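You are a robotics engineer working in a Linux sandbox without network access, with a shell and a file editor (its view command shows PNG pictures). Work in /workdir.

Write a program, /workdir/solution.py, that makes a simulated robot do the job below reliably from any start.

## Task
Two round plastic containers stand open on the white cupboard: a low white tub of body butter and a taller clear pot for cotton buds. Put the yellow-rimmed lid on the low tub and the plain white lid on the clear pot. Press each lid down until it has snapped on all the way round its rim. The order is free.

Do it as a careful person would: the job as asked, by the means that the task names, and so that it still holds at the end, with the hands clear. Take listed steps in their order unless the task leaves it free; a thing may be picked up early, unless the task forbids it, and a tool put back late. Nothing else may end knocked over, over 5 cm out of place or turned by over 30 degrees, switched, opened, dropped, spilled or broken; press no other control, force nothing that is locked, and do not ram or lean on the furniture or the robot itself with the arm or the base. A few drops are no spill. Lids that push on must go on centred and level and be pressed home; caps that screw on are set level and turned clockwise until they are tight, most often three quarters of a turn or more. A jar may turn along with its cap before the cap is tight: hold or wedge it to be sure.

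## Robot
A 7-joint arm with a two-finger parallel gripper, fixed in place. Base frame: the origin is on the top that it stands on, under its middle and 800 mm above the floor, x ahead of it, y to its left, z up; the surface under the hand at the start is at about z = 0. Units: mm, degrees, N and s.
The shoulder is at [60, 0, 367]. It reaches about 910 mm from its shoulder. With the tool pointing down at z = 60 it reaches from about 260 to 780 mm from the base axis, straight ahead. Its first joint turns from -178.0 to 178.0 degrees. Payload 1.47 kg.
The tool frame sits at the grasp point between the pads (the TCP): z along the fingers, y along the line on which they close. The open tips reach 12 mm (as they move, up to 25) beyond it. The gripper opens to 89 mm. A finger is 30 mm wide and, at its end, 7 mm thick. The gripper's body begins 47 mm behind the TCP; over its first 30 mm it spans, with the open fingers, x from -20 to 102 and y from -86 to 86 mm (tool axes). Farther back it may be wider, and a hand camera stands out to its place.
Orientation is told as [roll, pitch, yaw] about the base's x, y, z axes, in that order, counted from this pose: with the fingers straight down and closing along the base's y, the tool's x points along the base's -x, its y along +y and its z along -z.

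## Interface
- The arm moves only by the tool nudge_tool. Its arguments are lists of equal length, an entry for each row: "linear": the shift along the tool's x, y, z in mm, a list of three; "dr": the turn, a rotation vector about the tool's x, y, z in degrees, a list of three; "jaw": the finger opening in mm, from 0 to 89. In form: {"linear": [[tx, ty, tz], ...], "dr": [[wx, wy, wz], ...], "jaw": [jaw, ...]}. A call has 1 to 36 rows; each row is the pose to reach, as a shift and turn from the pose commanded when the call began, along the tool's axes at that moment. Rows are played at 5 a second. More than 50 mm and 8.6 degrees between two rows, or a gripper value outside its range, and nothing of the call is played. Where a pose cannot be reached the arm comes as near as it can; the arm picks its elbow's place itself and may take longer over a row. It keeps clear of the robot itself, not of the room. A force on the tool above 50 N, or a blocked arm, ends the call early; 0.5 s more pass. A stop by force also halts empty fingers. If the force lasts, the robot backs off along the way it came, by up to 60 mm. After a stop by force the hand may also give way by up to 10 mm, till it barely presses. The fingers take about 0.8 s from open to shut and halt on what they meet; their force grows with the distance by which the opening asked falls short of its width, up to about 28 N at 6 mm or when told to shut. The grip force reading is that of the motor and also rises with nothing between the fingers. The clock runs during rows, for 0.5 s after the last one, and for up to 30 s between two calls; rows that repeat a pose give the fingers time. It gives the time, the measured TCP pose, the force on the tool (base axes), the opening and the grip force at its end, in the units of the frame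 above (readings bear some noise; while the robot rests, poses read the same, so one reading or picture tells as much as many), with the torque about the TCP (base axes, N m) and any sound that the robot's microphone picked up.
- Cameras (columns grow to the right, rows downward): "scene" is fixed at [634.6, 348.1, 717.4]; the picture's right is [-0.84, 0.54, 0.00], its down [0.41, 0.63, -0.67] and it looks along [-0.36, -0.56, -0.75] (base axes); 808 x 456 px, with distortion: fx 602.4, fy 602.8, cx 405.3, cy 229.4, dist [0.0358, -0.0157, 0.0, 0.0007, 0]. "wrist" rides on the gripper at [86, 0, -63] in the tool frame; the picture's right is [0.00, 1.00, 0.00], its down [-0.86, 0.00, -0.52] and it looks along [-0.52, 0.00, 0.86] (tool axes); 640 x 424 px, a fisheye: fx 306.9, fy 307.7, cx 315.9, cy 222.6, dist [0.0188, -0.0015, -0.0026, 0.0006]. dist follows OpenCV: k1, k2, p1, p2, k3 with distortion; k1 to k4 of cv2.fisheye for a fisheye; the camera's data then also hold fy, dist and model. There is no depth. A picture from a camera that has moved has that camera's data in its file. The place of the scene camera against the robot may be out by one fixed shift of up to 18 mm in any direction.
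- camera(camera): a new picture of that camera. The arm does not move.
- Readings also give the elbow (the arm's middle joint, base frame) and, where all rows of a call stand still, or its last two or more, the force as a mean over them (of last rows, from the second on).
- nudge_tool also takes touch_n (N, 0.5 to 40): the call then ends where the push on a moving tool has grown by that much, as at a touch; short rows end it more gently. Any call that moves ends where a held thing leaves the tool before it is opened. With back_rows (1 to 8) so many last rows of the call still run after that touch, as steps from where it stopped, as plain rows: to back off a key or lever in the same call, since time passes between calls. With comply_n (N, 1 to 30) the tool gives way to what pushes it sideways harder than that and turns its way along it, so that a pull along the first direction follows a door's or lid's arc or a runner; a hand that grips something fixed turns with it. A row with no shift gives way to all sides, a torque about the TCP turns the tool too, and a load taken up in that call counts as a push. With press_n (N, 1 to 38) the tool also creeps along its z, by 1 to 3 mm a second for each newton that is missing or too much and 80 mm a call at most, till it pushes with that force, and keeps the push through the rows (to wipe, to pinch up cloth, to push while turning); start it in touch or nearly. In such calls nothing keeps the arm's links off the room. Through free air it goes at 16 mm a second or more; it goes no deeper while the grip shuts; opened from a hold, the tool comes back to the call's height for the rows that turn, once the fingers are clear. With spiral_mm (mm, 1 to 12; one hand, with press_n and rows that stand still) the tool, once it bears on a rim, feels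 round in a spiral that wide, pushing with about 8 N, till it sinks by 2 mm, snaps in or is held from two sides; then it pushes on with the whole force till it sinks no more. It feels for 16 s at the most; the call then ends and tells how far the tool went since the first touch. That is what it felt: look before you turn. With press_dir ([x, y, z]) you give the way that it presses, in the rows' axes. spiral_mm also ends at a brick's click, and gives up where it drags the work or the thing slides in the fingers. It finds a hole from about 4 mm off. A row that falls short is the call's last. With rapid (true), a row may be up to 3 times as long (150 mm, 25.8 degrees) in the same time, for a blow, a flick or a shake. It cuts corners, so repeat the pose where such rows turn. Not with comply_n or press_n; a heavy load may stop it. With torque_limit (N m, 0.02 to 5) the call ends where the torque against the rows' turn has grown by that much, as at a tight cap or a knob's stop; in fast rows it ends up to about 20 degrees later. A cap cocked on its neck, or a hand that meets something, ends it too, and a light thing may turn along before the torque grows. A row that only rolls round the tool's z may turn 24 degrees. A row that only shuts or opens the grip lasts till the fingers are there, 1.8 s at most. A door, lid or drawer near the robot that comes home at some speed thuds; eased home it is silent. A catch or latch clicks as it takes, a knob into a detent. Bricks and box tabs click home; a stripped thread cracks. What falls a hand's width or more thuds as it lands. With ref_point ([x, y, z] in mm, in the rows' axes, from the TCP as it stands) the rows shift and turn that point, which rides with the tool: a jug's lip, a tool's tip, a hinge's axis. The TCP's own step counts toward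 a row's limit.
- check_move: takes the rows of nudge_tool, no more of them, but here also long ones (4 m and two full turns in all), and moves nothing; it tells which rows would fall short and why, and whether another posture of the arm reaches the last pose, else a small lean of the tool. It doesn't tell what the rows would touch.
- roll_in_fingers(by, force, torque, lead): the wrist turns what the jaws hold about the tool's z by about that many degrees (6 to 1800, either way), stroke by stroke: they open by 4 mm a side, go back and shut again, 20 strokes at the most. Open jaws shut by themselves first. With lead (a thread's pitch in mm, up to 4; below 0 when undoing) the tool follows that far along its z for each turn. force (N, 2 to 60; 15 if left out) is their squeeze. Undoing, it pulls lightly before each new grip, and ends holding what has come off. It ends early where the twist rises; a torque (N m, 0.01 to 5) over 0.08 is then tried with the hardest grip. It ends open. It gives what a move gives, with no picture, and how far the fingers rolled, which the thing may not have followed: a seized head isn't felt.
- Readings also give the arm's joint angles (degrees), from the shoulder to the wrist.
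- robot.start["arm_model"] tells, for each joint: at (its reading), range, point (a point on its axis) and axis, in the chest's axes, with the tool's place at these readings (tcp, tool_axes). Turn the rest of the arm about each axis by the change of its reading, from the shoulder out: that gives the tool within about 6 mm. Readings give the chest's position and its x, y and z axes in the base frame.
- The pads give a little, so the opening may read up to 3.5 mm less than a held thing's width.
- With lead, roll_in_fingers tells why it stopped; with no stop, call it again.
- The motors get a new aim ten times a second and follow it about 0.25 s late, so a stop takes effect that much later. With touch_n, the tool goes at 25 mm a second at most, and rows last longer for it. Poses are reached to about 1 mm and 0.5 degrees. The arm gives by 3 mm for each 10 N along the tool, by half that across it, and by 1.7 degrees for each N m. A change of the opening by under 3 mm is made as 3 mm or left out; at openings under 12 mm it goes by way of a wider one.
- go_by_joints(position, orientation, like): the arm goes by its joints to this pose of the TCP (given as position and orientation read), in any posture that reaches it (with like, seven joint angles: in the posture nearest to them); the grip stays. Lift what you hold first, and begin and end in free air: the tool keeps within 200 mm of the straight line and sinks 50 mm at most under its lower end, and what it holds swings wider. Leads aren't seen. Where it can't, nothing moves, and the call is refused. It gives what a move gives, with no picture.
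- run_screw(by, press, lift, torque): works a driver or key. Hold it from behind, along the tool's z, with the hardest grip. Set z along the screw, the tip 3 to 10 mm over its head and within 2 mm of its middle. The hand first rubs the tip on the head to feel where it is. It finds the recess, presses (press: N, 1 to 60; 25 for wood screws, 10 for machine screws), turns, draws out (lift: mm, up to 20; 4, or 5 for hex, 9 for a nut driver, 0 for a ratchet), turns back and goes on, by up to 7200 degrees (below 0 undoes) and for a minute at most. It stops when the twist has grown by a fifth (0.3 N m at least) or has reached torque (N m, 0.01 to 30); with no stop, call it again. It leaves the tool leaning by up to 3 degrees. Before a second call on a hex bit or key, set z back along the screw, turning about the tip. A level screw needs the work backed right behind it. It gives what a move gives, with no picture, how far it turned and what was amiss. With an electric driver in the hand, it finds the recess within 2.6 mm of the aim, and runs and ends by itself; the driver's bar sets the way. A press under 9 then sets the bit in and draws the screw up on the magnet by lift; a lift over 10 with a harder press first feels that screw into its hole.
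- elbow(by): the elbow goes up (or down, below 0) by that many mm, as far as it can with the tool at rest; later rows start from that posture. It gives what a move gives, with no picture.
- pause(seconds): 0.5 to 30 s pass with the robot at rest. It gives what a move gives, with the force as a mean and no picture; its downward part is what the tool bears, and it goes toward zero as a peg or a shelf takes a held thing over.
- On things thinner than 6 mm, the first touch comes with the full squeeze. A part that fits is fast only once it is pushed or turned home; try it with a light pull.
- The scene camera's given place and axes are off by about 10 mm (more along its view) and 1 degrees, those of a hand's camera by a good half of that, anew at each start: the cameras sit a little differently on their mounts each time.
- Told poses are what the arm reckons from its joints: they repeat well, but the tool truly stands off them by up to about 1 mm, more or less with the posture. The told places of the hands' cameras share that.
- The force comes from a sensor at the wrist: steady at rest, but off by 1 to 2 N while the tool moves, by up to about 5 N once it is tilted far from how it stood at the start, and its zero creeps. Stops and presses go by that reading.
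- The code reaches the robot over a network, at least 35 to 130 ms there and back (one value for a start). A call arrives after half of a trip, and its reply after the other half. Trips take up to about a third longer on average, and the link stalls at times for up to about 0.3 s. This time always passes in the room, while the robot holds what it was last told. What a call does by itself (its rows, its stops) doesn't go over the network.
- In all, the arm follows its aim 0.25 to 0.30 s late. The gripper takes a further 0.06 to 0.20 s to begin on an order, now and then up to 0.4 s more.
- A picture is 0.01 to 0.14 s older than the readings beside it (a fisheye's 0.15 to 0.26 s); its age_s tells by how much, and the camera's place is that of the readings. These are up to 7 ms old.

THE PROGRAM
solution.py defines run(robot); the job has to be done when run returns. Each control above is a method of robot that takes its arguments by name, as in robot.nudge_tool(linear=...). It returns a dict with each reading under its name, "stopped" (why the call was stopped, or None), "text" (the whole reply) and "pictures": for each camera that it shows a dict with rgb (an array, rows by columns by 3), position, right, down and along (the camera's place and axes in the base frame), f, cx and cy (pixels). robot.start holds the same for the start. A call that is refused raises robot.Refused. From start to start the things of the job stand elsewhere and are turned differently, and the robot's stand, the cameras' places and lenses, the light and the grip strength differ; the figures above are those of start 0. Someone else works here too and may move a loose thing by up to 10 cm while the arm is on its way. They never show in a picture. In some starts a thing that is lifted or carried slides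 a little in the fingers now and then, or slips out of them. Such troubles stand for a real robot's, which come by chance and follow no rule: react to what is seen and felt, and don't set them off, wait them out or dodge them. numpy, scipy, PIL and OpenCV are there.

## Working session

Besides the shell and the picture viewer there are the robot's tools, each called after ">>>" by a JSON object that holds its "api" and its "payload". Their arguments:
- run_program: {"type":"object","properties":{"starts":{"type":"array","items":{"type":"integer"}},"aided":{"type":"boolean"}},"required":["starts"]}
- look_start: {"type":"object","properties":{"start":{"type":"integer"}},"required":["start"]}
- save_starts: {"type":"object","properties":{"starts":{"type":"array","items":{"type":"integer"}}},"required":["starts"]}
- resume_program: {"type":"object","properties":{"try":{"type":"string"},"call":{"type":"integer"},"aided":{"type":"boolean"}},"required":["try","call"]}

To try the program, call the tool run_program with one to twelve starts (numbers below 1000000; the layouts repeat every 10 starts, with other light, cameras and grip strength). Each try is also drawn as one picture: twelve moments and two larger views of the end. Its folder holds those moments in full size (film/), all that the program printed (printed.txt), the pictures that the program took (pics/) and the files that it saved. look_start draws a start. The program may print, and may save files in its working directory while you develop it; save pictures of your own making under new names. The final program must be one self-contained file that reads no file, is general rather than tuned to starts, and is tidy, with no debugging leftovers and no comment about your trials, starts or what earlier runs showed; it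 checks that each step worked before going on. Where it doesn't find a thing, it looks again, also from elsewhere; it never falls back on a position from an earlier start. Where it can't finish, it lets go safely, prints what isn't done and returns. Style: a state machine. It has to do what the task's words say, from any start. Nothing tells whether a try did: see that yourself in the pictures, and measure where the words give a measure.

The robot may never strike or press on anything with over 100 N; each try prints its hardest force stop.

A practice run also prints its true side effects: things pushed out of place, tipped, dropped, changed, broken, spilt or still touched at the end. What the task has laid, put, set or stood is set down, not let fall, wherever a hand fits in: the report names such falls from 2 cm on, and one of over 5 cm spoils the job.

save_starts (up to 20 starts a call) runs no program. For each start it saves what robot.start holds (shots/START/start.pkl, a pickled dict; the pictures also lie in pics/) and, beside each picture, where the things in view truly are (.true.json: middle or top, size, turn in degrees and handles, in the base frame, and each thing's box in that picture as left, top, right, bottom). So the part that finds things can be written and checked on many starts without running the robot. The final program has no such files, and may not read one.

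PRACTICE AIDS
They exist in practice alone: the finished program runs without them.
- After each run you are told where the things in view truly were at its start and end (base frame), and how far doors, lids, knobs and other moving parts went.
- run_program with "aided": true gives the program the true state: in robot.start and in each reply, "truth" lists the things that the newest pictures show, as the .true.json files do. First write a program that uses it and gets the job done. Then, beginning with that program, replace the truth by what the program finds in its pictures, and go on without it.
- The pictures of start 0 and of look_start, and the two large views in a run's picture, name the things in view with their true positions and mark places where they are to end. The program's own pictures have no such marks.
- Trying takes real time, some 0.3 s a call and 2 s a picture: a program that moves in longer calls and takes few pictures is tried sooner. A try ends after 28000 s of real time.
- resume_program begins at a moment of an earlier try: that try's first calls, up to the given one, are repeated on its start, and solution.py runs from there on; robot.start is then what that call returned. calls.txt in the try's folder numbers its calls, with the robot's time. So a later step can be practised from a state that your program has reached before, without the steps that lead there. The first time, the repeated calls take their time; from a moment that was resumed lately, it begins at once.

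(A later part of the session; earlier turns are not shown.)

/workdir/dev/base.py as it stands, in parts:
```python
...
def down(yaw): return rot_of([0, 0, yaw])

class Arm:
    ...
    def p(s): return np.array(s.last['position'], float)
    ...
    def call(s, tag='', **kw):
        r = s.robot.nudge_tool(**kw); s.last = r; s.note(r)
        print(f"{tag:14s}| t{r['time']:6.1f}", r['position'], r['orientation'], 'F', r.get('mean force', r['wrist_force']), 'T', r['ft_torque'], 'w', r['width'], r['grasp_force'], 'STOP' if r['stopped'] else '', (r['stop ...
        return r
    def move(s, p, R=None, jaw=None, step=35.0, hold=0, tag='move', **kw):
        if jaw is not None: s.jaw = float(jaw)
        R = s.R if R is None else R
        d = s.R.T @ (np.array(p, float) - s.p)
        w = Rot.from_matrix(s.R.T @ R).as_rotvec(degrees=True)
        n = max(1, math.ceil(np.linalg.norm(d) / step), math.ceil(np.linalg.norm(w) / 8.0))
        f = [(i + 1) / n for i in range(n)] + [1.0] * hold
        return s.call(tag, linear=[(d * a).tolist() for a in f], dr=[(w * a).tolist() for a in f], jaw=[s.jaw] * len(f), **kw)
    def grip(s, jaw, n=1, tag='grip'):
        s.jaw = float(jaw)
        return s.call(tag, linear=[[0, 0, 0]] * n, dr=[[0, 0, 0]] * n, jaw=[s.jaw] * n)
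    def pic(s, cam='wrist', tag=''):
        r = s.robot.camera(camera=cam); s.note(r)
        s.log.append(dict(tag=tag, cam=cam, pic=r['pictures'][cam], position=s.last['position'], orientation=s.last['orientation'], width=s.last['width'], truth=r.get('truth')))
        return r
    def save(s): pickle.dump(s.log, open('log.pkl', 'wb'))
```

```bash
cd /workdir; sed -e "s/STOP stopped in row.*got\"/STOP/" -e "s/'size.*'tilt'/tilt/" runs/004_start0/printed.txt | cut -c1-220
```

```text
move          | t   1.6 [381.5, -15.9, 219.9] [0.0, 0.2, 0.2] F [0.2, -0.1, 0.1] T [0.01, 0.02, 0.01] w 88.8 0.1   {}
move          | t   2.8 [400.2, -0.4, 220.4] [-0.1, 0.0, -0.3] F [0.4, 0.34, 0.22] T [-0.04, 0.04, 0.0] w 88.8 0.0   {}
move          | t   4.9 [400.7, 0.4, 49.7] [0.1, -0.2, 0.2] F [0.52, 0.01, -0.44] T [-0.01, 0.02, 0.0] w 88.8 0.2   {}
move          | t   6.5 [400.1, 0.0, 20.2] [0.0, 0.0, -0.3] F [0.18, 0.3, 0.35] T [-0.07, 0.05, 0.01] w 88.8 0.1   {}
grip          | t   7.7 [400.1, 0.0, 20.3] [0.0, 0.0, -0.3] F [0.08, 0.43, 0.89] T [-0.07, 0.0, 0.01] w 73.5 27.7   {}
move          | t  10.0 [400.2, 0.2, 200.5] [0.2, 0.1, 0.2] F [-0.48, 0.19, 0.11] T [-0.02, -0.06, 0.0] w 73.5 28.0   {}
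move          | t  12.4 [579.5, -121.0, 199.8] [-0.2, -0.1, 0.1] F [0.51, -0.41, 0.17] T [0.08, -0.03, 0.0] w 73.5 27.4   {}
move          | t  14.1 [578.3, -120.7, 117.5] [-0.1, 0.0, 0.1] F [0.29, -0.07, -0.09] T [0.01, 0.01, 0.0] w 73.5 27.7   {}
fine          | t  15.1 [579.1, -121.3, 117.2] [-0.1, 0.0, 0.1] F [0.0, -0.1, -0.1] T [0.02, 0.01, 0.0] w 73.5 27.2   {}
fine          | t  16.1 [579.1, -121.4, 117.1] [-0.1, 0.0, -0.4] F [0.1, 0.0, 0.1] T [0.01, 0.02, 0.0] w 73.5 27.7   {}
fine          | t  17.1 [579.0, -120.8, 116.7] [0.6, 0.1, 0.1] F [0.3, 0.0, 0.0] T [0.0, 0.04, 0.0] w 73.5 27.7   {}
fine          | t  18.1 [578.8, -120.7, 116.5] [-0.1, 0.0, 0.1] F [0.2, -0.2, 0.0] T [0.03, 0.03, 0.0] w 73.5 27.7   {}
fine          | t  19.1 [579.6, -121.3, 117.8] [-0.1, 0.0, 0.1] F [0.2, 0.5, -0.5] T [-0.08, 0.03, 0.0] w 73.5 27.9   {}
fine          | t  20.1 [578.8, -120.4, 116.6] [-0.1, -0.1, -0.4] F [0.1, 0.3, 0.0] T [-0.04, 0.01, 0.0] w 73.5 27.9   {}
still         | t  21.1 [578.8, -120.4, 116.6] [-0.1, -0.1, -0.4] F [0.1, 0.26, 0.03] T [-0.05, -0.01, 0.0] w 73.5 27.5   {}
still         | t  22.1 [578.8, -120.4, 116.6] [-0.1, -0.1, -0.4] F [0.08, 0.28, 0.04] T [-0.04, -0.01, 0.0] w 73.5 27.9   {}
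still         | t  23.1 [578.8, -120.4, 116.6] [-0.1, -0.1, -0.4] F [0.06, 0.24, 0.02] T [-0.04, 0.01, 0.0] w 73.5 27.9   {}
dz            | t  24.1 [578.8, -120.4, 116.6] [-0.1, -0.1, -0.4] F [-0.4, 0.3, -0.2] T [-0.04, -0.06, 0.0] w 73.5 28.0   {}
dz            | t  25.1 [578.9, -120.6, 115.6] [-0.1, -0.1, -0.4] F [0.2, 0.2, 0.0] T [-0.03, 0.03, 0.01] w 73.5 28.0   {}
dz            | t  26.1 [578.9, -120.5, 115.7] [-0.1, -0.1, -0.4] F [0.5, 0.4, 0.1] T [-0.06, 0.07, 0.01] w 73.5 28.2   {}
dz            | t  27.1 [578.6, -120.6, 114.6] [-0.1, -0.1, -0.4] F [0.2, 0.2, 0.1] T [-0.02, 0.03, 0.0] w 73.5 28.2   {}
dz            | t  28.1 [578.6, -120.5, 114.6] [-0.1, -0.1, -0.4] F [0.1, 0.1, 0.4] T [-0.02, 0.01, 0.0] w 73.5 27.8   {}
dy            | t  29.2 [578.6, -120.5, 114.6] [-0.1, -0.1, -0.4] F [0.1, 0.1, 0.2] T [-0.02, 0.02, 0.0] w 73.5 28.1   {}
dy            | t  30.2 [578.6, -120.6, 114.6] [-0.1, -0.1, -0.4] F [0.2, 0.2, 0.4] T [-0.03, 0.04, 0.0] w 73.5 27.7   {}
dy            | t  31.2 [578.6, -120.5, 114.6] [-0.1, -0.1, -0.4] F [0.2, 0.0, 0.4] T [0.01, 0.02, 0.0] w 73.5 27.8   {}
dy            | t  32.2 [578.3, -119.3, 114.5] [-0.1, -0.1, -0.4] F [0.0, -0.1, 0.1] T [0.01, 0.01, 0.0] w 73.5 28.2   {}
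dy            | t  33.2 [578.3, -119.2, 114.4] [-0.1, -0.1, -0.4] F [-0.2, -0.1, -0.1] T [0.02, -0.03, 0.0] w 73.5 27.9   {}
up            | t  34.6 [579.0, -118.3, 116.5] [-0.1, -0.1, 0.1] F [-0.23, 0.14, 0.02] T [-0.03, -0.07, 0.0] w 73.5 28.4   {}
up            | t  35.8 [578.8, -118.3, 117.4] [-0.1, -0.1, 0.1] F [-0.28, -0.06, -0.04] T [0.02, 0.0, 0.0] w 73.5 27.9   {}
touch 0 2.5   | t  37.9 [580.0, -118.7, 112.1] [0.1, 0.3, 0.1] F [0.3, -0.2, 0.6] T [0.03, 0.05, -0.01] w 73.5 27.8 STOP}
   TRUTH [579.0, -121.0, 46.0] 0 [580.0, -119.0, 97.0] 0 [91.0, 104.0]
spiral        | t  55.2 [574.8, -119.3, 111.7] [-0.3, 0.1, 0.3] F [-0.18, 0.02, 5.98] T [-0.07, -0.05, 0.02] w 73.5 27.8   {'the tool went since the first touch': [-5.4, 0.0, -0.3]}
   TRUTH [571.0, -123.0, 45.0] 0 [575.0, -120.0, 97.0] 0 [91.0, 103.0]
back          | t  56.3 [574.0, -117.0, 124.7] [0.1, 0.1, 0.4] F [-0.1, 0.1, -0.1] T [-0.02, -0.01, -0.01] w 73.5 28.4   {}
   TRUTH [570.0, -120.0, 46.0] 0 [574.0, -118.0, 110.0] 0 [104.0, 116.0]
up            | t  57.8 [567.5, -120.2, 117.0] [0.1, 0.1, -0.1] F [0.11, -0.24, 0.05] T [0.04, 0.01, 0.0] w 73.5 28.5   {}
up            | t  59.0 [567.6, -120.2, 117.0] [0.1, 0.1, -0.1] F [0.09, -0.18, 0.15] T [0.03, 0.02, 0.0] w 73.5 28.1   {}
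touch -2.5 0  | t  61.1 [568.1, -120.4, 111.9] [0.1, 0.1, -0.1] F [-0.2, -0.2, 0.8] T [0.03, -0.03, 0.01] w 73.5 27.8 STOP}
   TRUTH [570.0, -120.0, 46.0] 0 [568.0, -121.0, 97.0] 0 [91.0, 103.0]
spiral        | t  74.6 [572.6, -121.1, 103.7] [0.0, 0.7, 1.2] F [-0.31, -0.26, 5.7] T [0.07, 0.03, -0.01] w 73.5 27.5 STOP stopped in row 4: it sank and bears again, or is held from t {'the tool went since the first tou
   TRUTH [572.0, -122.0, 46.0] 0 [573.0, -122.0, 89.0] 1 [82.0, 95.0]
back          | t  75.8 [572.6, -121.0, 119.1] [0.0, 0.6, 1.1] F [-0.3, -0.2, -0.2] T [0.04, -0.05, 0.0] w 73.5 28.1   {}
   TRUTH [573.0, -122.0, 46.0] 0 [573.0, -122.0, 105.0] 1 [98.0, 111.0]
up            | t  77.3 [575.0, -124.4, 117.2] [0.2, -0.1, 0.2] F [0.01, 0.03, -0.33] T [-0.04, 0.0, 0.0] w 73.5 28.0   {}
up            | t  78.5 [575.1, -124.3, 117.2] [-0.3, 0.2, -0.3] F [-0.22, -0.29, -0.07] T [0.04, 0.02, 0.0] w 73.5 28.2   {}
touch 2 -2    | t  80.8 [575.3, -124.2, 112.1] [-0.3, 0.4, -0.4] F [-0.2, -0.3, 0.2] T [0.08, -0.02, 0.0] w 73.5 28.6 STOP}
   TRUTH [573.0, -122.0, 46.0] 0 [575.0, -125.0, 97.0] 1 [91.0, 104.0]
spiral        | t  98.0 [570.0, -125.4, 112.0] [0.1, -0.3, -0.2] F [-0.13, -0.25, 5.87] T [0.24, -0.02, -0.03] w 73.5 28.3   {'the tool went since the first touch': [-6.0, -0.8, 0.3]}
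   TRUTH [571.0, -127.0, 47.0] 3 [570.0, -126.0, 97.0] 1 [91.0, 104.0]
back          | t  99.1 [568.8, -123.7, 124.8] [-0.1, -0.1, -0.1] F [-0.1, -0.3, 0.1] T [0.06, -0.02, -0.01] w 73.5 27.9   {}
   TRUTH [568.0, -124.0, 46.0] 0 [569.0, -124.0, 110.0] 1 [103.0, 116.0]
grip          | t 100.4 [568.5, -124.0, 124.6] [-0.1, -0.1, -0.1] F [-0.1, -0.36, 0.13] T [0.07, -0.02, -0.01] w 88.8 0.0   {}
back          | t 101.4 [568.6, -123.6, 184.5] [-0.1, -0.2, 0.0] F [0.2, 0.3, -0.5] T [-0.03, 0.02, 0.0] w 88.8 0.0   {}
   TRUTH [568.0, -124.0, 46.0] 0 [568.0, -124.0, 89.0] 0 [83.0, 95.0]
move          | t 102.5 [568.7, -123.7, 220.2] [0.1, 0.2, -0.1] F [-0.4, -0.2, 0.1] T [0.03, -0.07, 0.0] w 88.8 0.0   {}
move          | t 104.5 [399.7, -149.4, 219.7] [0.2, 0.2, -0.1] F [-0.48, -0.09, 0.04] T [-0.01, 0.01, 0.0] w 88.8 0.1   {}
move          | t 106.6 [400.0, -150.9, 49.6] [0.1, -0.1, -0.1] F [0.31, -0.26, -0.28] T [0.04, 0.03, 0.0] w 88.8 0.1   {}
move          | t 108.2 [400.4, -150.9, 21.2] [-0.4, 0.2, -0.2] F [0.17, -0.25, -0.21] T [0.08, 0.03, 0.0] w 88.8 0.1   {}
grip          | t 109.4 [400.5, -151.0, 21.5] [-0.4, 0.2, -0.2] F [-0.14, -0.38, 0.22] T [0.05, -0.05, 0.0] w 72.0 27.8   {}
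move          | t 111.8 [399.4, -149.5, 199.6] [0.0, -0.1, 0.2] F [-0.45, -0.13, 0.26] T [0.04, -0.07, -0.01] w 72.0 27.9   {}
move          | t 113.6 [288.6, -160.6, 199.7] [0.0, -0.1, 0.2] F [-0.35, -0.39, 0.07] T [0.07, 0.0, 0.0] w 72.0 27.5   {}
move          | t 116.8 [286.7, -161.6, 75.1] [0.0, -0.1, -0.3] F [0.44, -0.68, -0.32] T [0.07, -0.02, 0.0] w 72.0 28.1   {}
fine          | t 117.8 [289.2, -160.2, 75.2] [0.0, -0.1, 0.2] F [-0.1, -0.1, -0.1] T [0.02, -0.02, 0.01] w 72.0 28.1   {}
fine          | t 118.8 [288.0, -161.6, 74.7] [0.0, -0.1, 0.1] F [-0.2, -0.5, -0.3] T [0.08, -0.03, 0.0] w 72.0 28.6   {}
fine          | t 119.8 [287.6, -161.3, 74.5] [0.3, 0.3, -0.3] F [-0.2, -0.5, -0.2] T [0.09, -0.01, -0.01] w 72.0 27.7   {}
fine          | t 120.8 [288.1, -160.6, 75.7] [0.0, -0.1, 0.2] F [-0.3, -0.4, 0.1] T [0.08, -0.04, 0.0] w 72.0 27.6   {}
fine          | t 121.8 [287.6, -161.3, 74.8] [0.0, -0.1, 0.2] F [0.0, -0.6, 0.3] T [0.1, 0.0, 0.01] w 72.0 28.0   {}
fine          | t 122.8 [288.0, -160.2, 74.5] [-0.4, 0.2, -0.3] F [-0.4, -0.4, -0.3] T [0.07, -0.06, 0.01] w 72.0 28.0   {}
still         | t 123.8 [288.1, -160.3, 74.6] [-0.4, 0.2, -0.3] F [-0.17, -0.49, -0.12] T [0.07, -0.05, 0.01] w 72.0 27.7   {}
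still         | t 124.8 [288.1, -160.3, 74.6] [-0.4, 0.2, -0.3] F [-0.17, -0.43, -0.09] T [0.09, -0.03, 0.01] w 72.0 27.9   {}
still         | t 125.8 [288.1, -160.3, 74.6] [-0.4, 0.2, -0.3] F [-0.17, -0.4, -0.07] T [0.08, 0.0, 0.01] w 72.0 27.7   {}
dz            | t 126.8 [288.1, -160.3, 74.6] [-0.4, 0.2, -0.3] F [-0.4, -0.6, -0.1] T [0.1, -0.05, 0.01] w 72.0 28.3   {}
dz            | t 127.8 [288.1, -160.3, 74.6] [-0.4, 0.2, -0.3] F [-0.4, -0.5, 0.0] T [0.09, -0.05, 0.01] w 72.0 28.3   {}
dz            | t 128.8 [288.1, -160.5, 73.4] [-0.4, 0.2, -0.3] F [0.0, -0.1, -0.3] T [0.04, 0.01, 0.01] w 72.0 27.9   {}
dz            | t 129.8 [288.1, -160.6, 73.5] [-0.4, 0.2, -0.3] F [0.0, -0.3, -0.4] T [0.06, 0.0, 0.01] w 72.0 28.3   {}
dz            | t 130.8 [288.1, -160.3, 72.4] [-0.4, 0.2, -0.3] F [0.0, -0.3, -0.4] T [0.05, 0.01, 0.01] w 72.0 27.9   {}
dy            | t 131.8 [288.1, -160.4, 72.4] [-0.4, 0.2, -0.3] F [0.1, -0.4, -0.3] T [0.06, 0.03, 0.01] w 72.0 28.1   {}
dy            | t 132.8 [288.1, -160.3, 72.4] [-0.4, 0.2, -0.3] F [0.3, -0.5, -0.6] T [0.09, 0.05, 0.0] w 72.0 27.4   {}
dy            | t 133.8 [288.1, -160.3, 72.4] [-0.4, 0.2, -0.3] F [0.3, -0.6, -0.2] T [0.11, 0.05, 0.01] w 72.0 27.8   {}
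dy            | t 134.8 [288.7, -159.7, 72.1] [-0.4, 0.2, -0.3] F [0.0, -0.4, -0.1] T [0.08, 0.01, 0.01] w 72.0 28.1   {}
dy            | t 135.8 [288.7, -159.7, 72.1] [-0.4, 0.2, -0.3] F [-0.2, -0.3, -0.4] T [0.05, -0.03, 0.01] w 72.0 27.7   {}
up            | t 137.2 [287.9, -157.9, 75.7] [0.0, -0.1, 0.2] F [-0.29, -0.5, -0.05] T [0.13, -0.02, 0.01] w 72.0 28.6   {}
up            | t 138.4 [287.3, -158.7, 74.6] [0.0, -0.1, -0.3] F [-0.29, -0.45, -0.07] T [0.05, -0.04, 0.01] w 72.0 27.8   {}
touch 0 2.5   | t 140.2 [287.7, -159.4, 70.9] [0.0, -0.1, -0.3] F [-0.1, -0.3, -0.1] T [0.05, -0.03, 0.01] w 72.0 28.2 STOP}
   TRUTH [288.0, -161.0, 25.0] 0 [287.0, -159.0, 54.0] 1 [49.0, 59.0]
spiral        | t 157.5 [283.6, -156.2, 70.4] [-0.4, -0.1, -0.3] F [-0.11, -0.35, 5.83] T [-0.16, 0.04, -0.03] w 72.0 27.4   {'the tool went since the first touch': [-5.3, 2.8, -0.1]}
   TRUTH [284.0, -159.0, 25.0] 0 [283.0, -156.0, 54.0] 0 [49.0, 59.0]
back          | t 158.6 [282.8, -154.9, 84.1] [0.0, 0.1, -0.2] F [0.1, -0.2, -0.2] T [0.04, 0.02, 0.0] w 72.0 27.5   {}
   TRUTH [284.0, -158.0, 25.0] 0 [283.0, -154.0, 68.0] 1 [62.0, 73.0]
up            | t 160.1 [282.1, -158.3, 75.2] [0.0, 0.1, -0.2] F [0.35, 0.04, -0.35] T [0.0, 0.04, 0.0] w 72.0 27.9   {}
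up            | t 161.2 [281.2, -158.0, 75.1] [0.0, 0.1, 0.3] F [0.24, -0.09, -0.26] T [0.07, 0.07, 0.0] w 72.0 28.0   {}
touch -2.5 0  | t 163.3 [281.7, -158.2, 70.6] [0.0, 0.1, 0.3] F [-0.4, -0.4, 0.1] T [0.06, -0.03, -0.01] w 72.0 27.8 STOP}
   TRUTH [284.0, -158.0, 25.0] 0 [281.0, -158.0, 54.0] 1 [49.0, 59.0]
spiral        | t 180.6 [278.3, -161.2, 65.9] [-0.2, -0.1, 0.3] F [-0.17, -0.16, 5.44] T [-0.04, 0.01, 0.01] w 72.0 28.0   {'the tool went since the first touch': [-4.2, -2.2, -4.5]}
   TRUTH [278.0, -161.0, 25.0] 0 [278.0, -161.0, 49.0] 0 [44.0, 54.0]
back          | t 181.8 [277.1, -160.2, 79.8] [0.0, 0.1, 0.3] F [-0.3, -0.5, -0.5] T [0.08, -0.04, -0.01] w 72.0 28.0   {}
   TRUTH [277.0, -160.0, 25.0] 0 [277.0, -160.0, 63.0] 1 [58.0, 69.0]
up            | t 183.3 [279.6, -162.8, 75.2] [0.0, 0.1, -0.2] F [-0.22, -0.4, -0.23] T [0.07, -0.01, 0.0] w 72.0 28.2   {}
up            | t 184.5 [279.1, -161.6, 75.0] [0.0, 0.1, -0.2] F [-0.26, -0.14, -0.24] T [0.03, -0.01, 0.0] w 72.0 27.9   {}
touch 2 -2    | t 186.7 [279.3, -162.2, 70.0] [0.0, 0.1, 0.0] F [0.6, -0.5, 0.0] T [0.07, 0.07, -0.01] w 72.0 28.3 STOP}
   TRUTH [277.0, -160.0, 25.0] 0 [279.0, -162.0, 54.0] 1 [48.0, 59.0]
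spiral        | t 203.8 [274.3, -160.0, 69.4] [0.3, -0.1, 0.1] F [-0.06, -0.29, 5.63] T [0.22, 0.08, 0.04] w 72.0 28.1   {'the tool went since the first touch': [-5.0, 2.2, -0.2]}
   TRUTH [272.0, -158.0, 25.0] 0 [274.0, -160.0, 53.0] 2 [47.0, 59.0]
back          | t 204.9 [273.5, -159.7, 82.9] [0.2, 0.0, 0.1] F [-0.2, -0.5, -0.1] T [0.08, -0.02, 0.0] w 72.0 27.6   {}
   TRUTH [272.0, -157.0, 25.0] 0 [273.0, -159.0, 66.0] 2 [60.0, 73.0]
grip          | t 206.2 [273.5, -159.7, 82.9] [0.2, 0.0, 0.1] F [-0.14, -0.45, -0.19] T [0.08, 0.0, 0.0] w 88.8 0.0   {}
back          | t 207.2 [273.5, -159.2, 143.2] [0.0, -0.1, 0.0] F [0.0, -0.3, 0.0] T [0.05, 0.0, 0.01] w 88.8 0.1   {}
   TRUTH [272.0, -157.0, 25.0] 0 [274.0, -159.0, 52.0] 6 [42.0, 62.0]
```

```bash
cd /workdir; cat >> dev/base.py <<'E'
    def path(s, poses, tag='path', start=None, **kw):
        p0, R0_ = (s.p, s.R) if start is None else start
        lin = [(R0_.T @ (np.array(p) - p0)).tolist() for p, R in poses]
        dr = [Rot.from_matrix(R0_.T @ R).as_rotvec(degrees=True).tolist() for p, R in poses]
        return s.call(tag, linear=lin, dr=dr, jaw=[s.jaw] * len(poses), **kw)
E
cat > dev/e4.py <<'E'
def run(robot):
    a = Arm(robot)
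    def tr(jar, lid):
        a.pic(); t = a.truth[lid]; print('   TRUTH', a.truth[jar]['centre'], a.truth[jar]['tilt'], t['centre'], t['tilt'], t['foot_top_z'])
    for lid, jar, H, Ri, dep in (('cotton bud pot cap', 'cotton bud pot', 91, 36.3, 5.0), ('lid', 'body butter jar', 49, 33.0, 3.2)):
        R = down(0)
        a.move([a.p[0], a.p[1], 220], R, jaw=89)
        L = np.array(a.truth[lid]['centre'])
        a.move([L[0], L[1], 220], R, hold=2); a.pic()
        L = np.array(a.truth[lid]['centre'])
        a.move([L[0], L[1], 50], R, hold=2)
        a.move([L[0], L[1], 20.], R, hold=2, step=10)
        a.grip(60); a.pic()
        B = a.R.T @ (np.array([L[0], L[1], 0]) - a.p); B[1] = 0
        print('B', B)
        a.move([L[0], L[1], 200], R, hold=2)
        J = np.array(a.truth[jar]['centre'])
        a.move([J[0], J[1], 200], R, hold=2); a.pic()
        for dx, dy in ((0, 0), (0, 2), (0, -2), (2, 0), (-2, 0), (2, 2), (-2, -2), (0, 3.5), (0, -3.5), (2.5, -3), (-2.5, 3)):
            J = np.array(a.truth[jar]['centre'])
            C = np.array([J[0] + dx, J[1] + dy, H])
            u = R[:, 0]
            P = B + [Ri, 0, 0]
            def pose(out, z, th):
                Rt = R @ Rot.from_rotvec([0, -th, 0], degrees=True).as_matrix()
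                return C + u * (Ri + out) + [0, 0, z] - Rt @ P, Rt
            th = 9
            a.move(*pose(5, 6, th), hold=2, tag=f'above {dx} {dy}')
            rows = [pose(5, z, th) for z in np.linspace(4, -dep, 5)]
            rows += [pose(o, -dep, th) for o in np.linspace(3.5, -3, 6)]
            a.path(rows, 'hook', touch_n=5)
            tr(jar, lid)
            rows = [pose(-3 - 2 * f, -dep, th * (1 - f)) for f in np.linspace(0, 1, 9)[1:]]
            a.path(rows, 'level', touch_n=5)
            a.move(a.p + [0, 0, -6], step=0.8, touch_n=2.5, tag='down')
            tr(jar, lid)
            print('RESULT', lid, dx, dy, 'depth', H - (a.p[2] - B[2]))
            a.call('back', linear=[[0,0,-8],[0,0,-20],[0,0,-20]], dr=[[0,0,0]]*3, jaw=[60]*3)
            tr(jar, lid)
        a.move([L[0], L[1], 200], R, hold=2)
        a.move([L[0], L[1], 40], R, hold=2)
        a.move([L[0], L[1], 15], R, step=2, touch_n=3)
        a.grip(89)
        a.call('back', linear=[[0,0,-20],[0,0,-60]], dr=[[0,0,0]]*2, jaw=[89]*2)
    a.save()
E
cat dev/base.py dev/e4.py > solution.py
```

```text
(no output)
```

>>> {"api": "run_program", "payload": {"starts": [4], "aided": true}}

```text
start 4: the program ran to its end; ended at 267 s after 206 calls; force stops 0; side effects: none; picture: runs/005_start4/film.png
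truly, at the start (base frame, mm): body butter jar middle [583.0, -44.0, 25.0], turned 146.0 degrees; cotton bud pot middle [345.0, -5.0, 46.0], turned 50.0 degrees; cotton bud middle [366.0, -14.0, 40.0], turned 68.0 degrees; cotton bud middle [357.0, -25.0, 40.0], turned 32.0 degrees; cotton bud middle [367.0, 0.0, 40.0], turned 104.0 degrees; cotton bud middle [343.0, -28.0, 40.0], turned -4.0 degrees; cotton bud middle [360.0, 12.0, 40.0], turned 140.0 degrees; cotton bud middle [330.0, -23.0, 40.0], turned -40.0 degrees; cotton bud middle [347.0, 18.0, 40.0], turned 176.0 degrees; cotton bud middle [323.0, -11.0, 40.0], turned -76.0 degrees; cotton bud pot cap middle [450.0, 0.0, 6.0], turned 180.0 degrees; cotton bud middle [333.0, 14.0, 40.0], turned -148.0 degrees; cotton bud middle [324.0, 4.0, 40.0], turned -112.0 degrees; lid middle [450.0, -150.0, 5.0], turned 180.0 degrees
truly, at the end (base frame, mm): body butter jar middle [539.0, -109.0, 25.0], turned 148.0 degrees; cotton bud pot middle [356.0, -6.0, 46.0], turned 50.0 degrees; lid middle [450.0, -150.0, 5.0], turned 180.0 degrees; cotton bud middle [370.0, -25.0, 40.0], turned 32.0 degrees; cotton bud middle [355.0, -29.0, 40.0], turned -4.0 degrees; cotton bud middle [378.0, -14.0, 40.0], turned 68.0 degrees; cotton bud pot cap middle [444.0, -1.0, 6.0], turned -180.0 degrees; cotton bud middle [378.0, -1.0, 40.0], turned 104.0 degrees; cotton bud middle [342.0, -24.0, 40.0], turned -40.0 degrees; cotton bud middle [371.0, 11.0, 40.0], turned 140.0 degrees; cotton bud middle [334.0, -12.0, 40.0], turned -76.0 degrees; cotton bud middle [359.0, 17.0, 40.0], turned 176.0 degrees; cotton bud middle [335.0, 2.0, 40.0], turned -112.0 degrees; cotton bud middle [345.0, 14.0, 40.0], turned -148.0 degrees
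truly, parts that move: left cupboard door turns from 0 (shut) to 108 (open) degrees: 0 at the start, 0 to 0 on the way, 0 at the end; oil warmer switch turns from -12 (shut) to 12 (open) degrees: -12 at the start, -12 to -12 on the way, -12 at the end
', 'stops so far': 2}
   TRUTH [539.0, -109.0, 25.0] 0 [450.0, -150.0, 5.0] 0 [0.0, 10.0]
above -2.5 3  | t 249.8 [527.0, -106.5, 138.6] [0.0, -8.8, 0.0] F [0.1, -0.09, 0.17] T [-0.01, 0.05, -0.03] w 60.0 0.0   {'hardest press of base, trunk or arm so far': '52 N', 'stops so far': 2}
hook          | t 252.6 [534.7, -105.9, 129.3] [0.0, -8.8, 0.0] F [0.2, 0.1, -0.1] T [-0.02, 0.03, -0.02] w 60.0 0.0   {'hardest press of base, trunk or arm so far': '52 N', 'stops so far': 2}
   TRUTH [539.0, -109.0, 25.0] 0 [450.0, -150.0, 5.0] 0 [0.0, 10.0]
level         | t 255.0 [549.7, -106.5, 124.0] [0.2, -0.4, -0.1] F [0.1, -0.2, -0.4] T [0.03, 0.03, -0.01] w 60.0 0.0   {'hardest press of base, trunk or arm so far': '52 N', 'stops so far': 2}
down          | t 257.3 [549.9, -105.9, 119.0] [0.2, -0.5, -0.1] F [-0.3, -0.1, -0.3] T [0.02, -0.05, -0.01] w 60.0 0.1   {'hardest press of base, trunk or arm so far': '52 N', 'stops so far': 2}
   TRUTH [539.0, -109.0, 25.0] 0 [450.0, -150.0, 5.0] 0 [0.0, 10.0]
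RESULT lid -2.5 3 depth 8.19025647828191
back          | t 258.7 [550.3, -106.4, 138.8] [0.2, -0.5, -0.1] F [-0.1, 0.0, -0.2] T [0.0, -0.01, -0.02] w 60.0 0.0   {'hardest press of base, trunk or arm so far': '52 N', 'stops so far': 2}
   TRUTH [539.0, -109.0, 25.0] 0 [450.0, -150.0, 5.0] 0 [0.0, 10.0]
move          | t 260.6 [449.3, -150.0, 199.6] [-0.1, 0.0, 0.0] F [-0.45, -0.46, -0.13] T [0.03, 0.0, -0.02] w 60.0 0.2   {'hardest press of base, trunk or arm so far': '52 N', 'stops so far': 2}
move          | t 262.7 [450.0, -149.7, 40.5] [-0.1, 0.0, 0.0] F [0.46, -0.06, -0.59] T [-0.01, -0.01, -0.01] w 60.0 0.0   {'hardest press of base, trunk or arm so far': '52 N', 'stops so far': 2}
move          | t 264.8 [450.2, -149.6, 30.3] [-0.1, 0.0, 0.0] F [-0.1, -0.3, 0.2] T [0.05, -0.03, -0.01] w 60.0 0.0 STOP stopped in row 7: the force on the tool changed by as much a {'hardest press of base, trunk or arm so far': '52 N', 'stops so far': 2, 'stopped in row 7': "the force on the tool changed by as much as was asked; the commanded pose now lies on the row's line, as far along as the tool got"}
grip          | t 266.1 [450.2, -149.6, 30.2] [-0.1, 0.0, 0.0] F [-0.07, -0.22, -0.23] T [0.03, -0.01, -0.01] w 88.7 0.1   {'hardest press of base, trunk or arm so far': '52 N', 'stops so far': 2}
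back          | t 267.1 [449.4, -150.0, 89.6] [-0.1, -0.1, 0.0] F [0.2, -0.1, 0.0] T [0.02, 0.04, -0.01] w 88.7 0.2   {'hardest press of base, trunk or arm so far': '52 N', 'stops so far': 2}
```

```bash
cd /workdir; sed -e "s/STOP stopped in row.*got\"/STOP/" -e "s/'size.*'tilt'/tilt/" runs/005_start4/printed.txt | cut -c1-200 | head -135
```

```text
move          | t   1.2 [457.9, -69.0, 220.2] [0.1, 0.1, 0.0] F [0.0, -0.3, -0.4] T [0.04, 0.0, -0.01] w 88.7 0.1   {}
move          | t   2.7 [449.1, -0.1, 219.4] [0.0, 0.0, 0.0] F [0.27, 0.23, -0.1] T [0.06, 0.08, -0.01] w 88.7 0.1   {}
move          | t   4.9 [450.4, 0.1, 50.0] [0.0, 0.0, 0.0] F [0.35, -0.06, -0.4] T [-0.01, -0.03, 0.0] w 88.7 0.0   {}
move          | t   6.8 [450.5, -0.4, 20.2] [0.0, 0.0, 0.0] F [0.16, 0.11, -0.4] T [-0.01, 0.02, -0.01] w 88.7 0.1   {}
grip          | t   8.0 [450.5, -0.5, 20.3] [0.0, 0.0, 0.0] F [-0.01, 0.14, -0.05] T [-0.04, 0.03, -0.01] w 73.7 28.1   {}
B [ 0.5  0.  20.3]
move          | t  10.4 [449.7, 0.3, 200.2] [0.0, 0.0, 0.0] F [-0.18, -0.27, 0.14] T [0.04, 0.02, -0.01] w 73.7 28.0   {}
move          | t  12.1 [345.4, -4.7, 200.0] [0.0, 0.1, 0.0] F [-0.31, -0.37, -0.43] T [0.07, 0.01, -0.02] w 73.7 28.2   {}
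above 0 0     | t  14.7 [336.2, -4.9, 122.4] [-0.3, -9.2, 0.1] F [0.72, -0.23, 0.12] T [-0.02, 0.04, -0.02] w 73.7 27.9   {}
hook          | t  17.5 [345.5, -5.5, 112.7] [0.1, -8.9, 0.0] F [0.2, -0.2, -0.2] T [0.0, 0.03, -0.02] w 73.7 28.2   {}
   TRUTH [348.0, -5.0, 46.0] 0 [347.0, -5.0, 98.0] 9 [87.0, 110.0]
level         | t  19.9 [350.6, -5.2, 105.9] [0.3, 0.0, 0.0] F [0.1, -0.2, -0.2] T [0.03, 0.01, -0.01] w 73.7 27.5   {}
down          | t  21.9 [350.9, -4.9, 103.0] [0.2, 0.0, 0.0] F [0.7, -0.2, 1.5] T [-0.01, 0.07, 0.0] w 73.7 28.3 STOP}
   TRUTH [350.0, -5.0, 46.0] 0 [350.0, -5.0, 89.0] 0 [82.0, 95.0]
RESULT cotton bud pot cap 0 0 depth 8.299999999999997
back          | t  23.3 [350.9, -4.7, 122.7] [0.3, 0.0, 0.0] F [0.0, -0.3, -0.7] T [0.06, -0.01, -0.02] w 73.7 27.9   {}
   TRUTH [349.0, -6.0, 46.0] 0 [350.0, -5.0, 108.0] 0 [102.0, 115.0]
above 0 2     | t  25.4 [340.2, -4.0, 122.4] [-0.1, -8.9, 0.0] F [0.17, 0.1, -0.04] T [-0.06, 0.0, -0.03] w 73.7 28.2   {}
hook          | t  28.4 [349.3, -4.2, 112.3] [-0.1, -8.9, 0.0] F [-0.1, 0.0, -0.3] T [-0.02, -0.01, -0.01] w 73.7 28.4   {}
   TRUTH [349.0, -6.0, 46.0] 0 [350.0, -4.0, 103.0] 9 [92.0, 115.0]
level         | t  30.8 [354.5, -4.1, 107.8] [-0.2, -0.4, 0.0] F [-0.4, -0.9, 2.8] T [-0.06, 0.02, -0.01] w 73.7 27.7   {}
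down          | t  31.9 [354.6, -4.0, 107.8] [-0.3, -0.4, -0.1] F [-0.2, -0.4, 0.6] T [0.03, 0.02, -0.02] w 73.7 27.3 STOP}
   TRUTH [350.0, -6.0, 46.0] 0 [354.0, -4.0, 99.0] 1 [93.0, 106.0]
RESULT cotton bud pot cap 0 2 depth 3.5
back          | t  33.3 [354.8, -4.0, 127.9] [0.0, -0.1, -0.1] F [0.1, -0.2, -0.7] T [0.03, 0.02, -0.01] w 73.7 27.5   {}
   TRUTH [350.0, -6.0, 46.0] 0 [354.0, -4.0, 119.0] 0 [113.0, 125.0]
above 0 -2    | t  34.9 [341.2, -7.9, 122.4] [0.0, -9.2, 0.0] F [0.05, -0.1, -0.1] T [-0.03, -0.02, -0.02] w 73.7 27.9   {}
hook          | t  37.8 [349.6, -8.6, 111.8] [0.0, -9.2, 0.0] F [-0.1, -0.3, -0.7] T [0.03, -0.03, 0.0] w 73.7 27.8   {}
   TRUTH [350.0, -6.0, 46.0] 0 [350.0, -8.0, 103.0] 10 [91.0, 115.0]
level         | t  39.9 [353.5, -7.9, 108.7] [0.3, -2.5, 0.0] F [0.0, -0.4, -0.3] T [0.05, 0.02, -0.01] w 73.7 27.7 STOP}
down          | t  41.2 [354.1, -6.9, 108.4] [-0.1, -2.2, 0.1] F [0.1, 0.0, -0.5] T [0.0, 0.01, 0.0] w 73.7 28.3 STOP}
   TRUTH [351.0, -6.0, 46.0] 0 [354.0, -7.0, 100.0] 3 [92.0, 107.0]
RESULT cotton bud pot cap 0 -2 depth 2.8999999999999915
back          | t  42.6 [353.2, -7.2, 129.3] [-0.1, -2.2, 0.1] F [-0.2, -0.6, -0.3] T [0.09, -0.03, 0.0] w 73.7 28.1   {}
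   TRUTH [351.0, -6.0, 46.0] 0 [353.0, -7.0, 120.0] 2 [113.0, 128.0]
above 2 0     | t  44.0 [344.3, -6.5, 122.3] [0.2, -8.6, 0.1] F [0.15, -0.03, 0.08] T [-0.05, 0.01, -0.02] w 73.7 28.0   {}
hook          | t  46.9 [353.0, -6.0, 111.7] [0.1, -9.2, 0.0] F [-0.2, -0.1, -0.3] T [0.0, -0.03, -0.01] w 73.7 28.5   {}
   TRUTH [351.0, -6.0, 46.0] 0 [353.0, -6.0, 109.0] 10 [97.0, 121.0]
level         | t  49.3 [358.7, -5.5, 106.5] [-0.1, -0.2, 0.0] F [0.0, 0.0, -0.3] T [0.0, 0.01, -0.01] w 73.7 27.9   {}
down          | t  51.6 [358.9, -6.3, 100.2] [-0.1, -0.2, 0.0] F [0.1, 0.0, -0.5] T [0.0, 0.02, -0.02] w 73.7 27.8   {}
   TRUTH [351.0, -6.0, 46.0] 0 [358.0, -6.0, 98.0] 1 [91.0, 104.0]
RESULT cotton bud pot cap 2 0 depth 11.099999999999994
back          | t  53.0 [358.1, -6.2, 120.4] [-0.2, 0.0, -0.1] F [0.2, -0.2, -0.4] T [0.04, 0.03, -0.01] w 73.7 28.1   {}
   TRUTH [351.0, -6.0, 46.0] 0 [357.0, -6.0, 118.0] 1 [111.0, 124.0]
above -2 0    | t  55.2 [341.2, -5.4, 122.6] [0.2, -8.8, -0.1] F [0.41, -0.22, -0.27] T [0.0, 0.07, -0.02] w 73.7 28.2   {}
hook          | t  58.1 [349.1, -6.2, 111.7] [-0.2, -9.1, 0.0] F [0.2, -0.2, -0.5] T [0.01, 0.03, -0.01] w 73.7 27.7   {}
   TRUTH [351.0, -6.0, 46.0] 0 [349.0, -6.0, 109.0] 10 [97.0, 121.0]
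level         | t  60.6 [355.7, -6.8, 107.0] [0.0, 0.0, 0.0] F [0.3, -0.1, 0.9] T [0.06, 0.04, 0.0] w 73.7 28.1   {}
down          | t  62.9 [354.7, -6.1, 100.4] [0.0, 0.0, 0.0] F [0.1, -0.5, -0.4] T [0.06, 0.01, -0.01] w 73.7 28.4   {}
   TRUTH [352.0, -6.0, 46.0] 0 [354.0, -6.0, 98.0] 1 [92.0, 104.0]
RESULT cotton bud pot cap -2 0 depth 10.899999999999991
back          | t  64.2 [354.0, -6.0, 120.5] [0.0, 0.0, 0.0] F [0.2, 0.0, -0.4] T [0.0, 0.05, -0.01] w 73.7 27.5   {}
   TRUTH [352.0, -6.0, 46.0] 0 [353.0, -6.0, 118.0] 1 [111.0, 124.0]
above 2 2     | t  66.2 [346.5, -4.0, 122.3] [-0.2, -9.0, 0.1] F [0.29, -0.49, 0.04] T [0.05, 0.05, 0.0] w 73.7 28.3   {}
hook          | t  69.1 [353.6, -3.9, 112.4] [0.5, -9.1, 0.0] F [0.2, 0.4, -0.2] T [-0.08, 0.02, -0.03] w 73.7 28.0   {}
   TRUTH [352.0, -6.0, 46.0] 0 [353.0, -4.0, 110.0] 10 [97.0, 122.0]
level         | t  71.6 [359.4, -4.2, 108.1] [-0.3, -1.1, -0.2] F [0.5, 0.3, 1.5] T [-0.11, 0.01, 0.01] w 73.7 27.5 STOP}
down          | t  72.7 [358.8, -4.7, 108.4] [-0.3, -1.1, -0.3] F [0.4, 0.2, 0.9] T [-0.07, 0.04, 0.0] w 73.7 28.1 STOP}
   TRUTH [352.0, -6.0, 46.0] 0 [358.0, -5.0, 106.0] 2 [99.0, 113.0]
RESULT cotton bud pot cap 2 2 depth 2.8999999999999915
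back          | t  74.1 [357.8, -4.2, 127.7] [-0.2, -1.1, -0.3] F [-0.1, -0.3, -0.5] T [0.02, -0.01, -0.02] w 73.7 27.8   {}
   TRUTH [353.0, -6.0, 46.0] 0 [357.0, -4.0, 125.0] 2 [118.0, 133.0]
above -2 -2   | t  75.8 [343.0, -7.7, 123.0] [-0.1, -9.0, 0.0] F [0.44, -0.41, -0.1] T [0.01, 0.03, -0.01] w 73.7 28.2   {}
hook          | t  78.6 [350.5, -7.8, 111.8] [-0.1, -9.0, 0.1] F [0.1, 0.1, -0.2] T [-0.03, 0.0, -0.02] w 73.7 27.9   {}
   TRUTH [353.0, -6.0, 46.0] 0 [350.0, -8.0, 109.0] 10 [97.0, 121.0]
level         | t  80.9 [356.8, -8.6, 109.0] [0.5, -2.8, 0.0] F [0.5, 0.5, 0.2] T [-0.02, 0.03, -0.03] w 73.7 28.3 STOP}
down          | t  82.1 [357.3, -8.3, 108.9] [0.6, -2.8, 0.0] F [0.5, 0.4, 1.2] T [0.03, 0.02, -0.03] w 73.7 27.6 STOP}
   TRUTH [354.0, -6.0, 46.0] 0 [356.0, -8.0, 106.0] 3 [97.0, 115.0]
RESULT cotton bud pot cap -2 -2 depth 2.3999999999999915
back          | t  83.5 [355.4, -8.6, 128.4] [0.2, -3.0, -0.1] F [0.1, 0.2, -0.5] T [-0.03, 0.0, -0.02] w 73.7 27.7   {}
   TRUTH [354.0, -6.0, 46.0] 0 [355.0, -9.0, 126.0] 4 [117.0, 134.0]
above 0 3.5   | t  84.8 [344.8, -2.4, 122.7] [0.1, -8.9, 0.0] F [0.1, -0.08, -0.02] T [0.0, 0.01, -0.01] w 73.7 28.1   {}
hook          | t  87.7 [354.5, -2.7, 111.7] [0.2, -8.9, 0.0] F [0.3, 0.3, -0.2] T [-0.06, 0.04, -0.02] w 73.7 27.8   {}
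   TRUTH [354.0, -6.0, 46.0] 0 [354.0, -3.0, 109.0] 10 [97.0, 121.0]
level         | t  90.1 [358.4, -2.5, 108.9] [-0.2, -1.6, 0.0] F [-0.1, 0.0, 1.0] T [-0.09, 0.04, -0.01] w 73.7 27.9 STOP}
down          | t  91.4 [358.2, -2.3, 109.0] [-0.2, -1.6, 0.0] F [-0.3, -0.1, 0.8] T [-0.04, 0.02, -0.02] w 73.7 28.0 STOP}
   TRUTH [354.0, -6.0, 46.0] 0 [358.0, -2.0, 106.0] 2 [99.0, 114.0]
RESULT cotton bud pot cap 0 3.5 depth 2.299999999999997
back          | t  92.8 [358.1, -2.6, 128.5] [-0.4, -1.2, 0.0] F [0.1, 0.0, -0.3] T [0.0, 0.01, -0.01] w 73.7 28.0   {}
   TRUTH [354.0, -6.0, 46.0] 0 [357.0, -3.0, 126.0] 2 [119.0, 133.0]
above 0 -3.5  | t  94.2 [345.4, -8.9, 122.8] [0.5, -9.0, -0.1] F [0.24, -0.26, -0.16] T [-0.02, 0.0, -0.01] w 73.7 27.8   {}
hook          | t  97.0 [354.0, -9.9, 111.9] [0.1, -9.3, 0.0] F [0.2, 0.1, -0.4] T [-0.03, 0.03, -0.02] w 73.7 27.6   {}
   TRUTH [354.0, -6.0, 46.0] 0 [354.0, -10.0, 109.0] 10 [97.0, 122.0]
level         | t  98.9 [357.1, -9.3, 109.5] [-0.1, -4.0, 0.0] F [0.3, -0.2, 0.9] T [0.06, 0.02, -0.01] w 73.7 28.3 STOP}
down          | t 100.1 [357.3, -9.7, 109.3] [0.0, -3.3, 0.0] F [0.7, 0.5, 0.9] T [0.03, 0.03, -0.02] w 73.7 27.8 STOP}
   TRUTH [355.0, -6.0, 46.0] 0 [357.0, -10.0, 107.0] 4 [98.0, 115.0]
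RESULT cotton bud pot cap 0 -3.5 depth 2.0
back          | t 101.5 [355.5, -9.0, 129.1] [-0.6, -3.2, 0.1] F [0.4, 0.2, -0.4] T [-0.04, 0.06, -0.02] w 73.7 28.1   {}
   TRUTH [355.0, -6.0, 46.0] 0 [355.0, -9.0, 130.0] 4 [121.0, 139.0]
above 2.5 -3  | t 102.9 [349.4, -9.5, 122.6] [0.4, -9.2, 0.0] F [0.54, -0.28, -0.31] T [0.0, 0.01, 0.0] w 73.7 27.4   {}
hook          | t 105.7 [357.4, -8.8, 111.7] [0.1, -8.8, 0.0] F [0.3, 0.3, -0.5] T [-0.06, 0.04, -0.02] w 73.7 27.3   {}
   TRUTH [355.0, -6.0, 46.0] 0 [357.0, -9.0, 112.0] 9 [100.0, 124.0]
level         | t 107.8 [361.4, -9.4, 109.6] [0.2, -3.8, 0.0] F [-0.2, 0.6, 0.8] T [0.02, -0.01, -0.02] w 73.7 28.5 STOP}
down          | t 109.0 [361.6, -9.6, 109.5] [-0.1, -3.4, 0.0] F [-0.2, 0.0, 1.8] T [0.08, 0.04, -0.01] w 73.7 27.9 STOP}
   TRUTH [356.0, -6.0, 46.0] 0 [360.0, -9.0, 110.0] 4 [102.0, 119.0]
RESULT cotton bud pot cap 2.5 -3 depth 1.7999999999999972
back          | t 110.4 [359.4, -9.0, 129.6] [-0.2, -3.5, 0.0] F [-0.1, -0.2, -0.6] T [0.02, -0.01, -0.01] w 73.7 28.2   {}
   TRUTH [356.0, -6.0, 46.0] 0 [358.0, -9.0, 130.0] 4 [122.0, 139.0]
above -2.5 3  | t 111.8 [345.3, -3.1, 122.5] [0.1, -8.9, 0.0] F [0.16, 0.15, 0.01] T [-0.02, 0.01, -0.01] w 73.7 28.0   {}
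hook          | t 114.6 [353.4, -3.1, 111.6] [0.1, -8.9, 0.0] F [0.4, -0.1, -0.6] T [0.0, 0.05, -0.01] w 73.7 27.5   {}
   TRUTH [356.0, -6.0, 46.0] 0 [352.0, -3.0, 112.0] 9 [100.0, 124.0]
level         | t 117.1 [357.5, -3.1, 108.7] [-0.5, -1.7, 0.0] F [0.9, -0.1, 1.1] T [-0.06, 0.12, -0.01] w 73.7 27.8 STOP}
down          | t 118.3 [357.4, -3.2, 108.9] [-0.2, -1.3, 0.0] F [0.2, 0.1, 0.4] T [-0.04, 0.06, -0.01] w 73.7 27.5 STOP}
   TRUTH [356.0, -6.0, 46.0] 0 [357.0, -3.0, 110.0] 2 [102.0, 117.0]
RESULT cotton bud pot cap -2.5 3 depth 2.3999999999999915
back          | t 119.7 [357.4, -3.2, 129.3] [-0.1, -1.4, 0.0] F [0.3, -0.2, -0.3] T [0.02, 0.04, -0.03] w 73.7 28.4   {}
   TRUTH [356.0, -6.0, 46.0] 0 [356.0, -3.0, 130.0] 2 [123.0, 137.0]
move          | t 121.7 [449.7, 0.5, 199.2] [-0.1, 0.0, 0.0] F [-0.08, -0.01, -0.36] T [0.0, 0.01, -0.01] w 73.1 28.1   {}
move          | t 124.0 [449.6, -0.1, 39.8] [-0.1, -0.1, 0.0] F [0.4, 0.1, -1.02] T [-0.02, 0.0, 0.0] w 73.1 27.9   {}
move          | t 127.3 [450.3, -0.3, 18.3] [0.0, 0.0, 0.0] F [0.3, -0.4, -0.4] T [0.06, 0.08, -0.01] w 73.1 27.8 STOP}
grip          | t 128.5 [450.3, -0.3, 18.2] [0.0, 0.0, 0.0] F [0.4, -0.39, -0.63] T [0.05, 0.07, -0.01] w 88.7 0.1   {}
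back          | t 129.6 [450.0, 0.1, 78.5] [0.2, 0.2, 0.1] F [0.5, 0.2, -0.5] T [-0.03, 0.09, -0.02] w 88.7 0.0   {}
move          | t 131.3 [450.3, 0.5, 219.1] [0.0, -0.1, -0.1] F [0.2, 0.1, -0.9] T [0.0, 0.04, -0.01] w 88.7 0.0   {}
move          | t 133.3 [450.5, -150.5, 220.6] [0.1, 0.0, -0.1] F [0.01, -0.61, -0.37] T [0.03, 0.02, -0.01] w 88.7 0.0   {}
move          | t 136.0 [452.8, -146.6, 99.3] [-0.2, -0.4, -0.3] F [0.5, -0.3, -0.3] T [0.06, 0.09, -0.02] w 88.7 0.1 STOP stopped in row 6: the arm was blocked (forearm on something  {'the forearm le
move          | t 137.5 [456.6, -152.1, 78.1] [-0.7, -1.3, -0.1] F [0.1, -0.3, -0.4] T [0.05, 0.02, -0.02] w 88.7 0.1 STOP stopped in row 5: the arm was blocked (forearm on something  {'the forearm le
grip          | t 138.8 [456.3, -152.8, 78.4] [-0.8, -1.3, -0.2] F [-0.01, -0.25, -0.54] T [0.02, 0.01, -0.02] w 60.0 0.0   {'the forearm leant on something, up to 5 N': '', 'hardest press of base, tr
B [ 8.08679833  0.         78.19025648]
move          | t 140.8 [450.3, -149.9, 199.4] [0.1, 0.3, -0.3] F [-0.26, 0.02, -0.19] T [0.02, 0.03, -0.02] w 60.0 0.1   {'hardest press of base, trunk or arm so far': '52 N', 'stops so far': 2}
move          | t 142.8 [582.8, -43.5, 200.2] [-0.3, 0.0, 0.2] F [0.55, 0.3, -0.41] T [0.01, 0.03, -0.01] w 60.0 0.0   {'hardest press of base, trunk or arm so far': '52 N', 'stops so far': 2}
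above 0 0     | t 144.4 [573.3, -44.0, 138.3] [0.4, -9.0, -0.4] F [0.49, -0.1, -0.56] T [-0.05, 0.02, -0.02] w 60.0 0.1   {'hardest press of base, trunk or arm so far': '52 N', 'stops so far': 2}
hook          | t 147.3 [581.4, -43.8, 129.6] [0.1, -9.3, 0.2] F [0.3, 0.0, -0.2] T [0.0, 0.04, -0.02] w 60.0 0.1   {'hardest press of base, trunk or arm so far': '52 N', 'stops so far': 2}
   TRUTH [583.0, -44.0, 25.0] 0 [450.0, -150.0, 5.0] 0 [0.0, 10.0]
level         | t 149.7 [596.2, -44.2, 124.0] [-0.2, 0.2, 0.2] F [0.1, -0.2, -0.2] T [0.05, 0.02, -0.01] w 60.0 0.1   {'hardest press of base, trunk or arm so far': '52 N', 'stops so far': 2}
down          | t 151.9 [596.0, -44.2, 118.8] [-0.2, 0.1, 0.2] F [-0.2, -0.1, -0.1] T [0.02, -0.02, -0.01] w 60.0 0.0   {'hardest press of base, trunk or arm so far': '52 N', 'stops so far': 2}
   TRUTH [539.0, -109.0, 25.0] 0 [450.0, -150.0, 5.0] 0 [0.0, 10.0]
RESULT lid 0 0 depth 8.390256478281913
back          | t 153.3 [596.0, -44.3, 138.0] [-0.2, 0.1, 0.2] F [0.0, -0.2, -0.5] T [0.04, 0.02, -0.02] w 60.0 0.1   {'hardest press of base, trunk or arm so far': '52 N', 'stops so far': 2}
   TRUTH [539.0, -109.0, 25.0] 0 [450.0, -150.0, 5.0] 0 [0.0, 10.0]
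above 0 2     | t 155.1 [528.8, -107.0, 139.1] [0.0, -8.8, 0.0] F [-0.13, -0.34, -0.22] T [0.02, 0.04, -0.02] w 60.0 0.0   {'hardest press of base, trunk or arm so far': '52 N', 'stops so far': 2}
hook          | t 158.0 [537.7, -106.4, 129.3] [0.0, -8.8, 0.0] F [-0.1, 0.3, -0.5] T [-0.04, -0.01, -0.02] w 60.0 0.0   {'hardest press of base, trunk or arm so far': '52 N', 'stops so far': 2}
   TRUTH [539.0, -109.0, 25.0] 0 [450.0, -150.0, 5.0] 0 [0.0, 10.0]
level         | t 160.4 [552.3, -107.1, 124.1] [-0.2, -0.5, -0.1] F [-0.2, 0.2, -0.2] T [-0.02, -0.02, -0.02] w 60.0 0.2   {'hardest press of base, trunk or arm so far': '52 N', 'stops so far': 2}
down          | t 162.6 [552.0, -107.0, 118.6] [-0.2, -0.5, -0.1] F [0.5, 0.0, -0.2] T [0.0, 0.07, 0.0] w 60.0 0.1   {'hardest press of base, trunk or arm so far': '52 N', 'stops so far': 2}
   TRUTH [539.0, -109.0, 25.0] 0 [450.0, -150.0, 5.0] 0 [0.0, 10.0]
```

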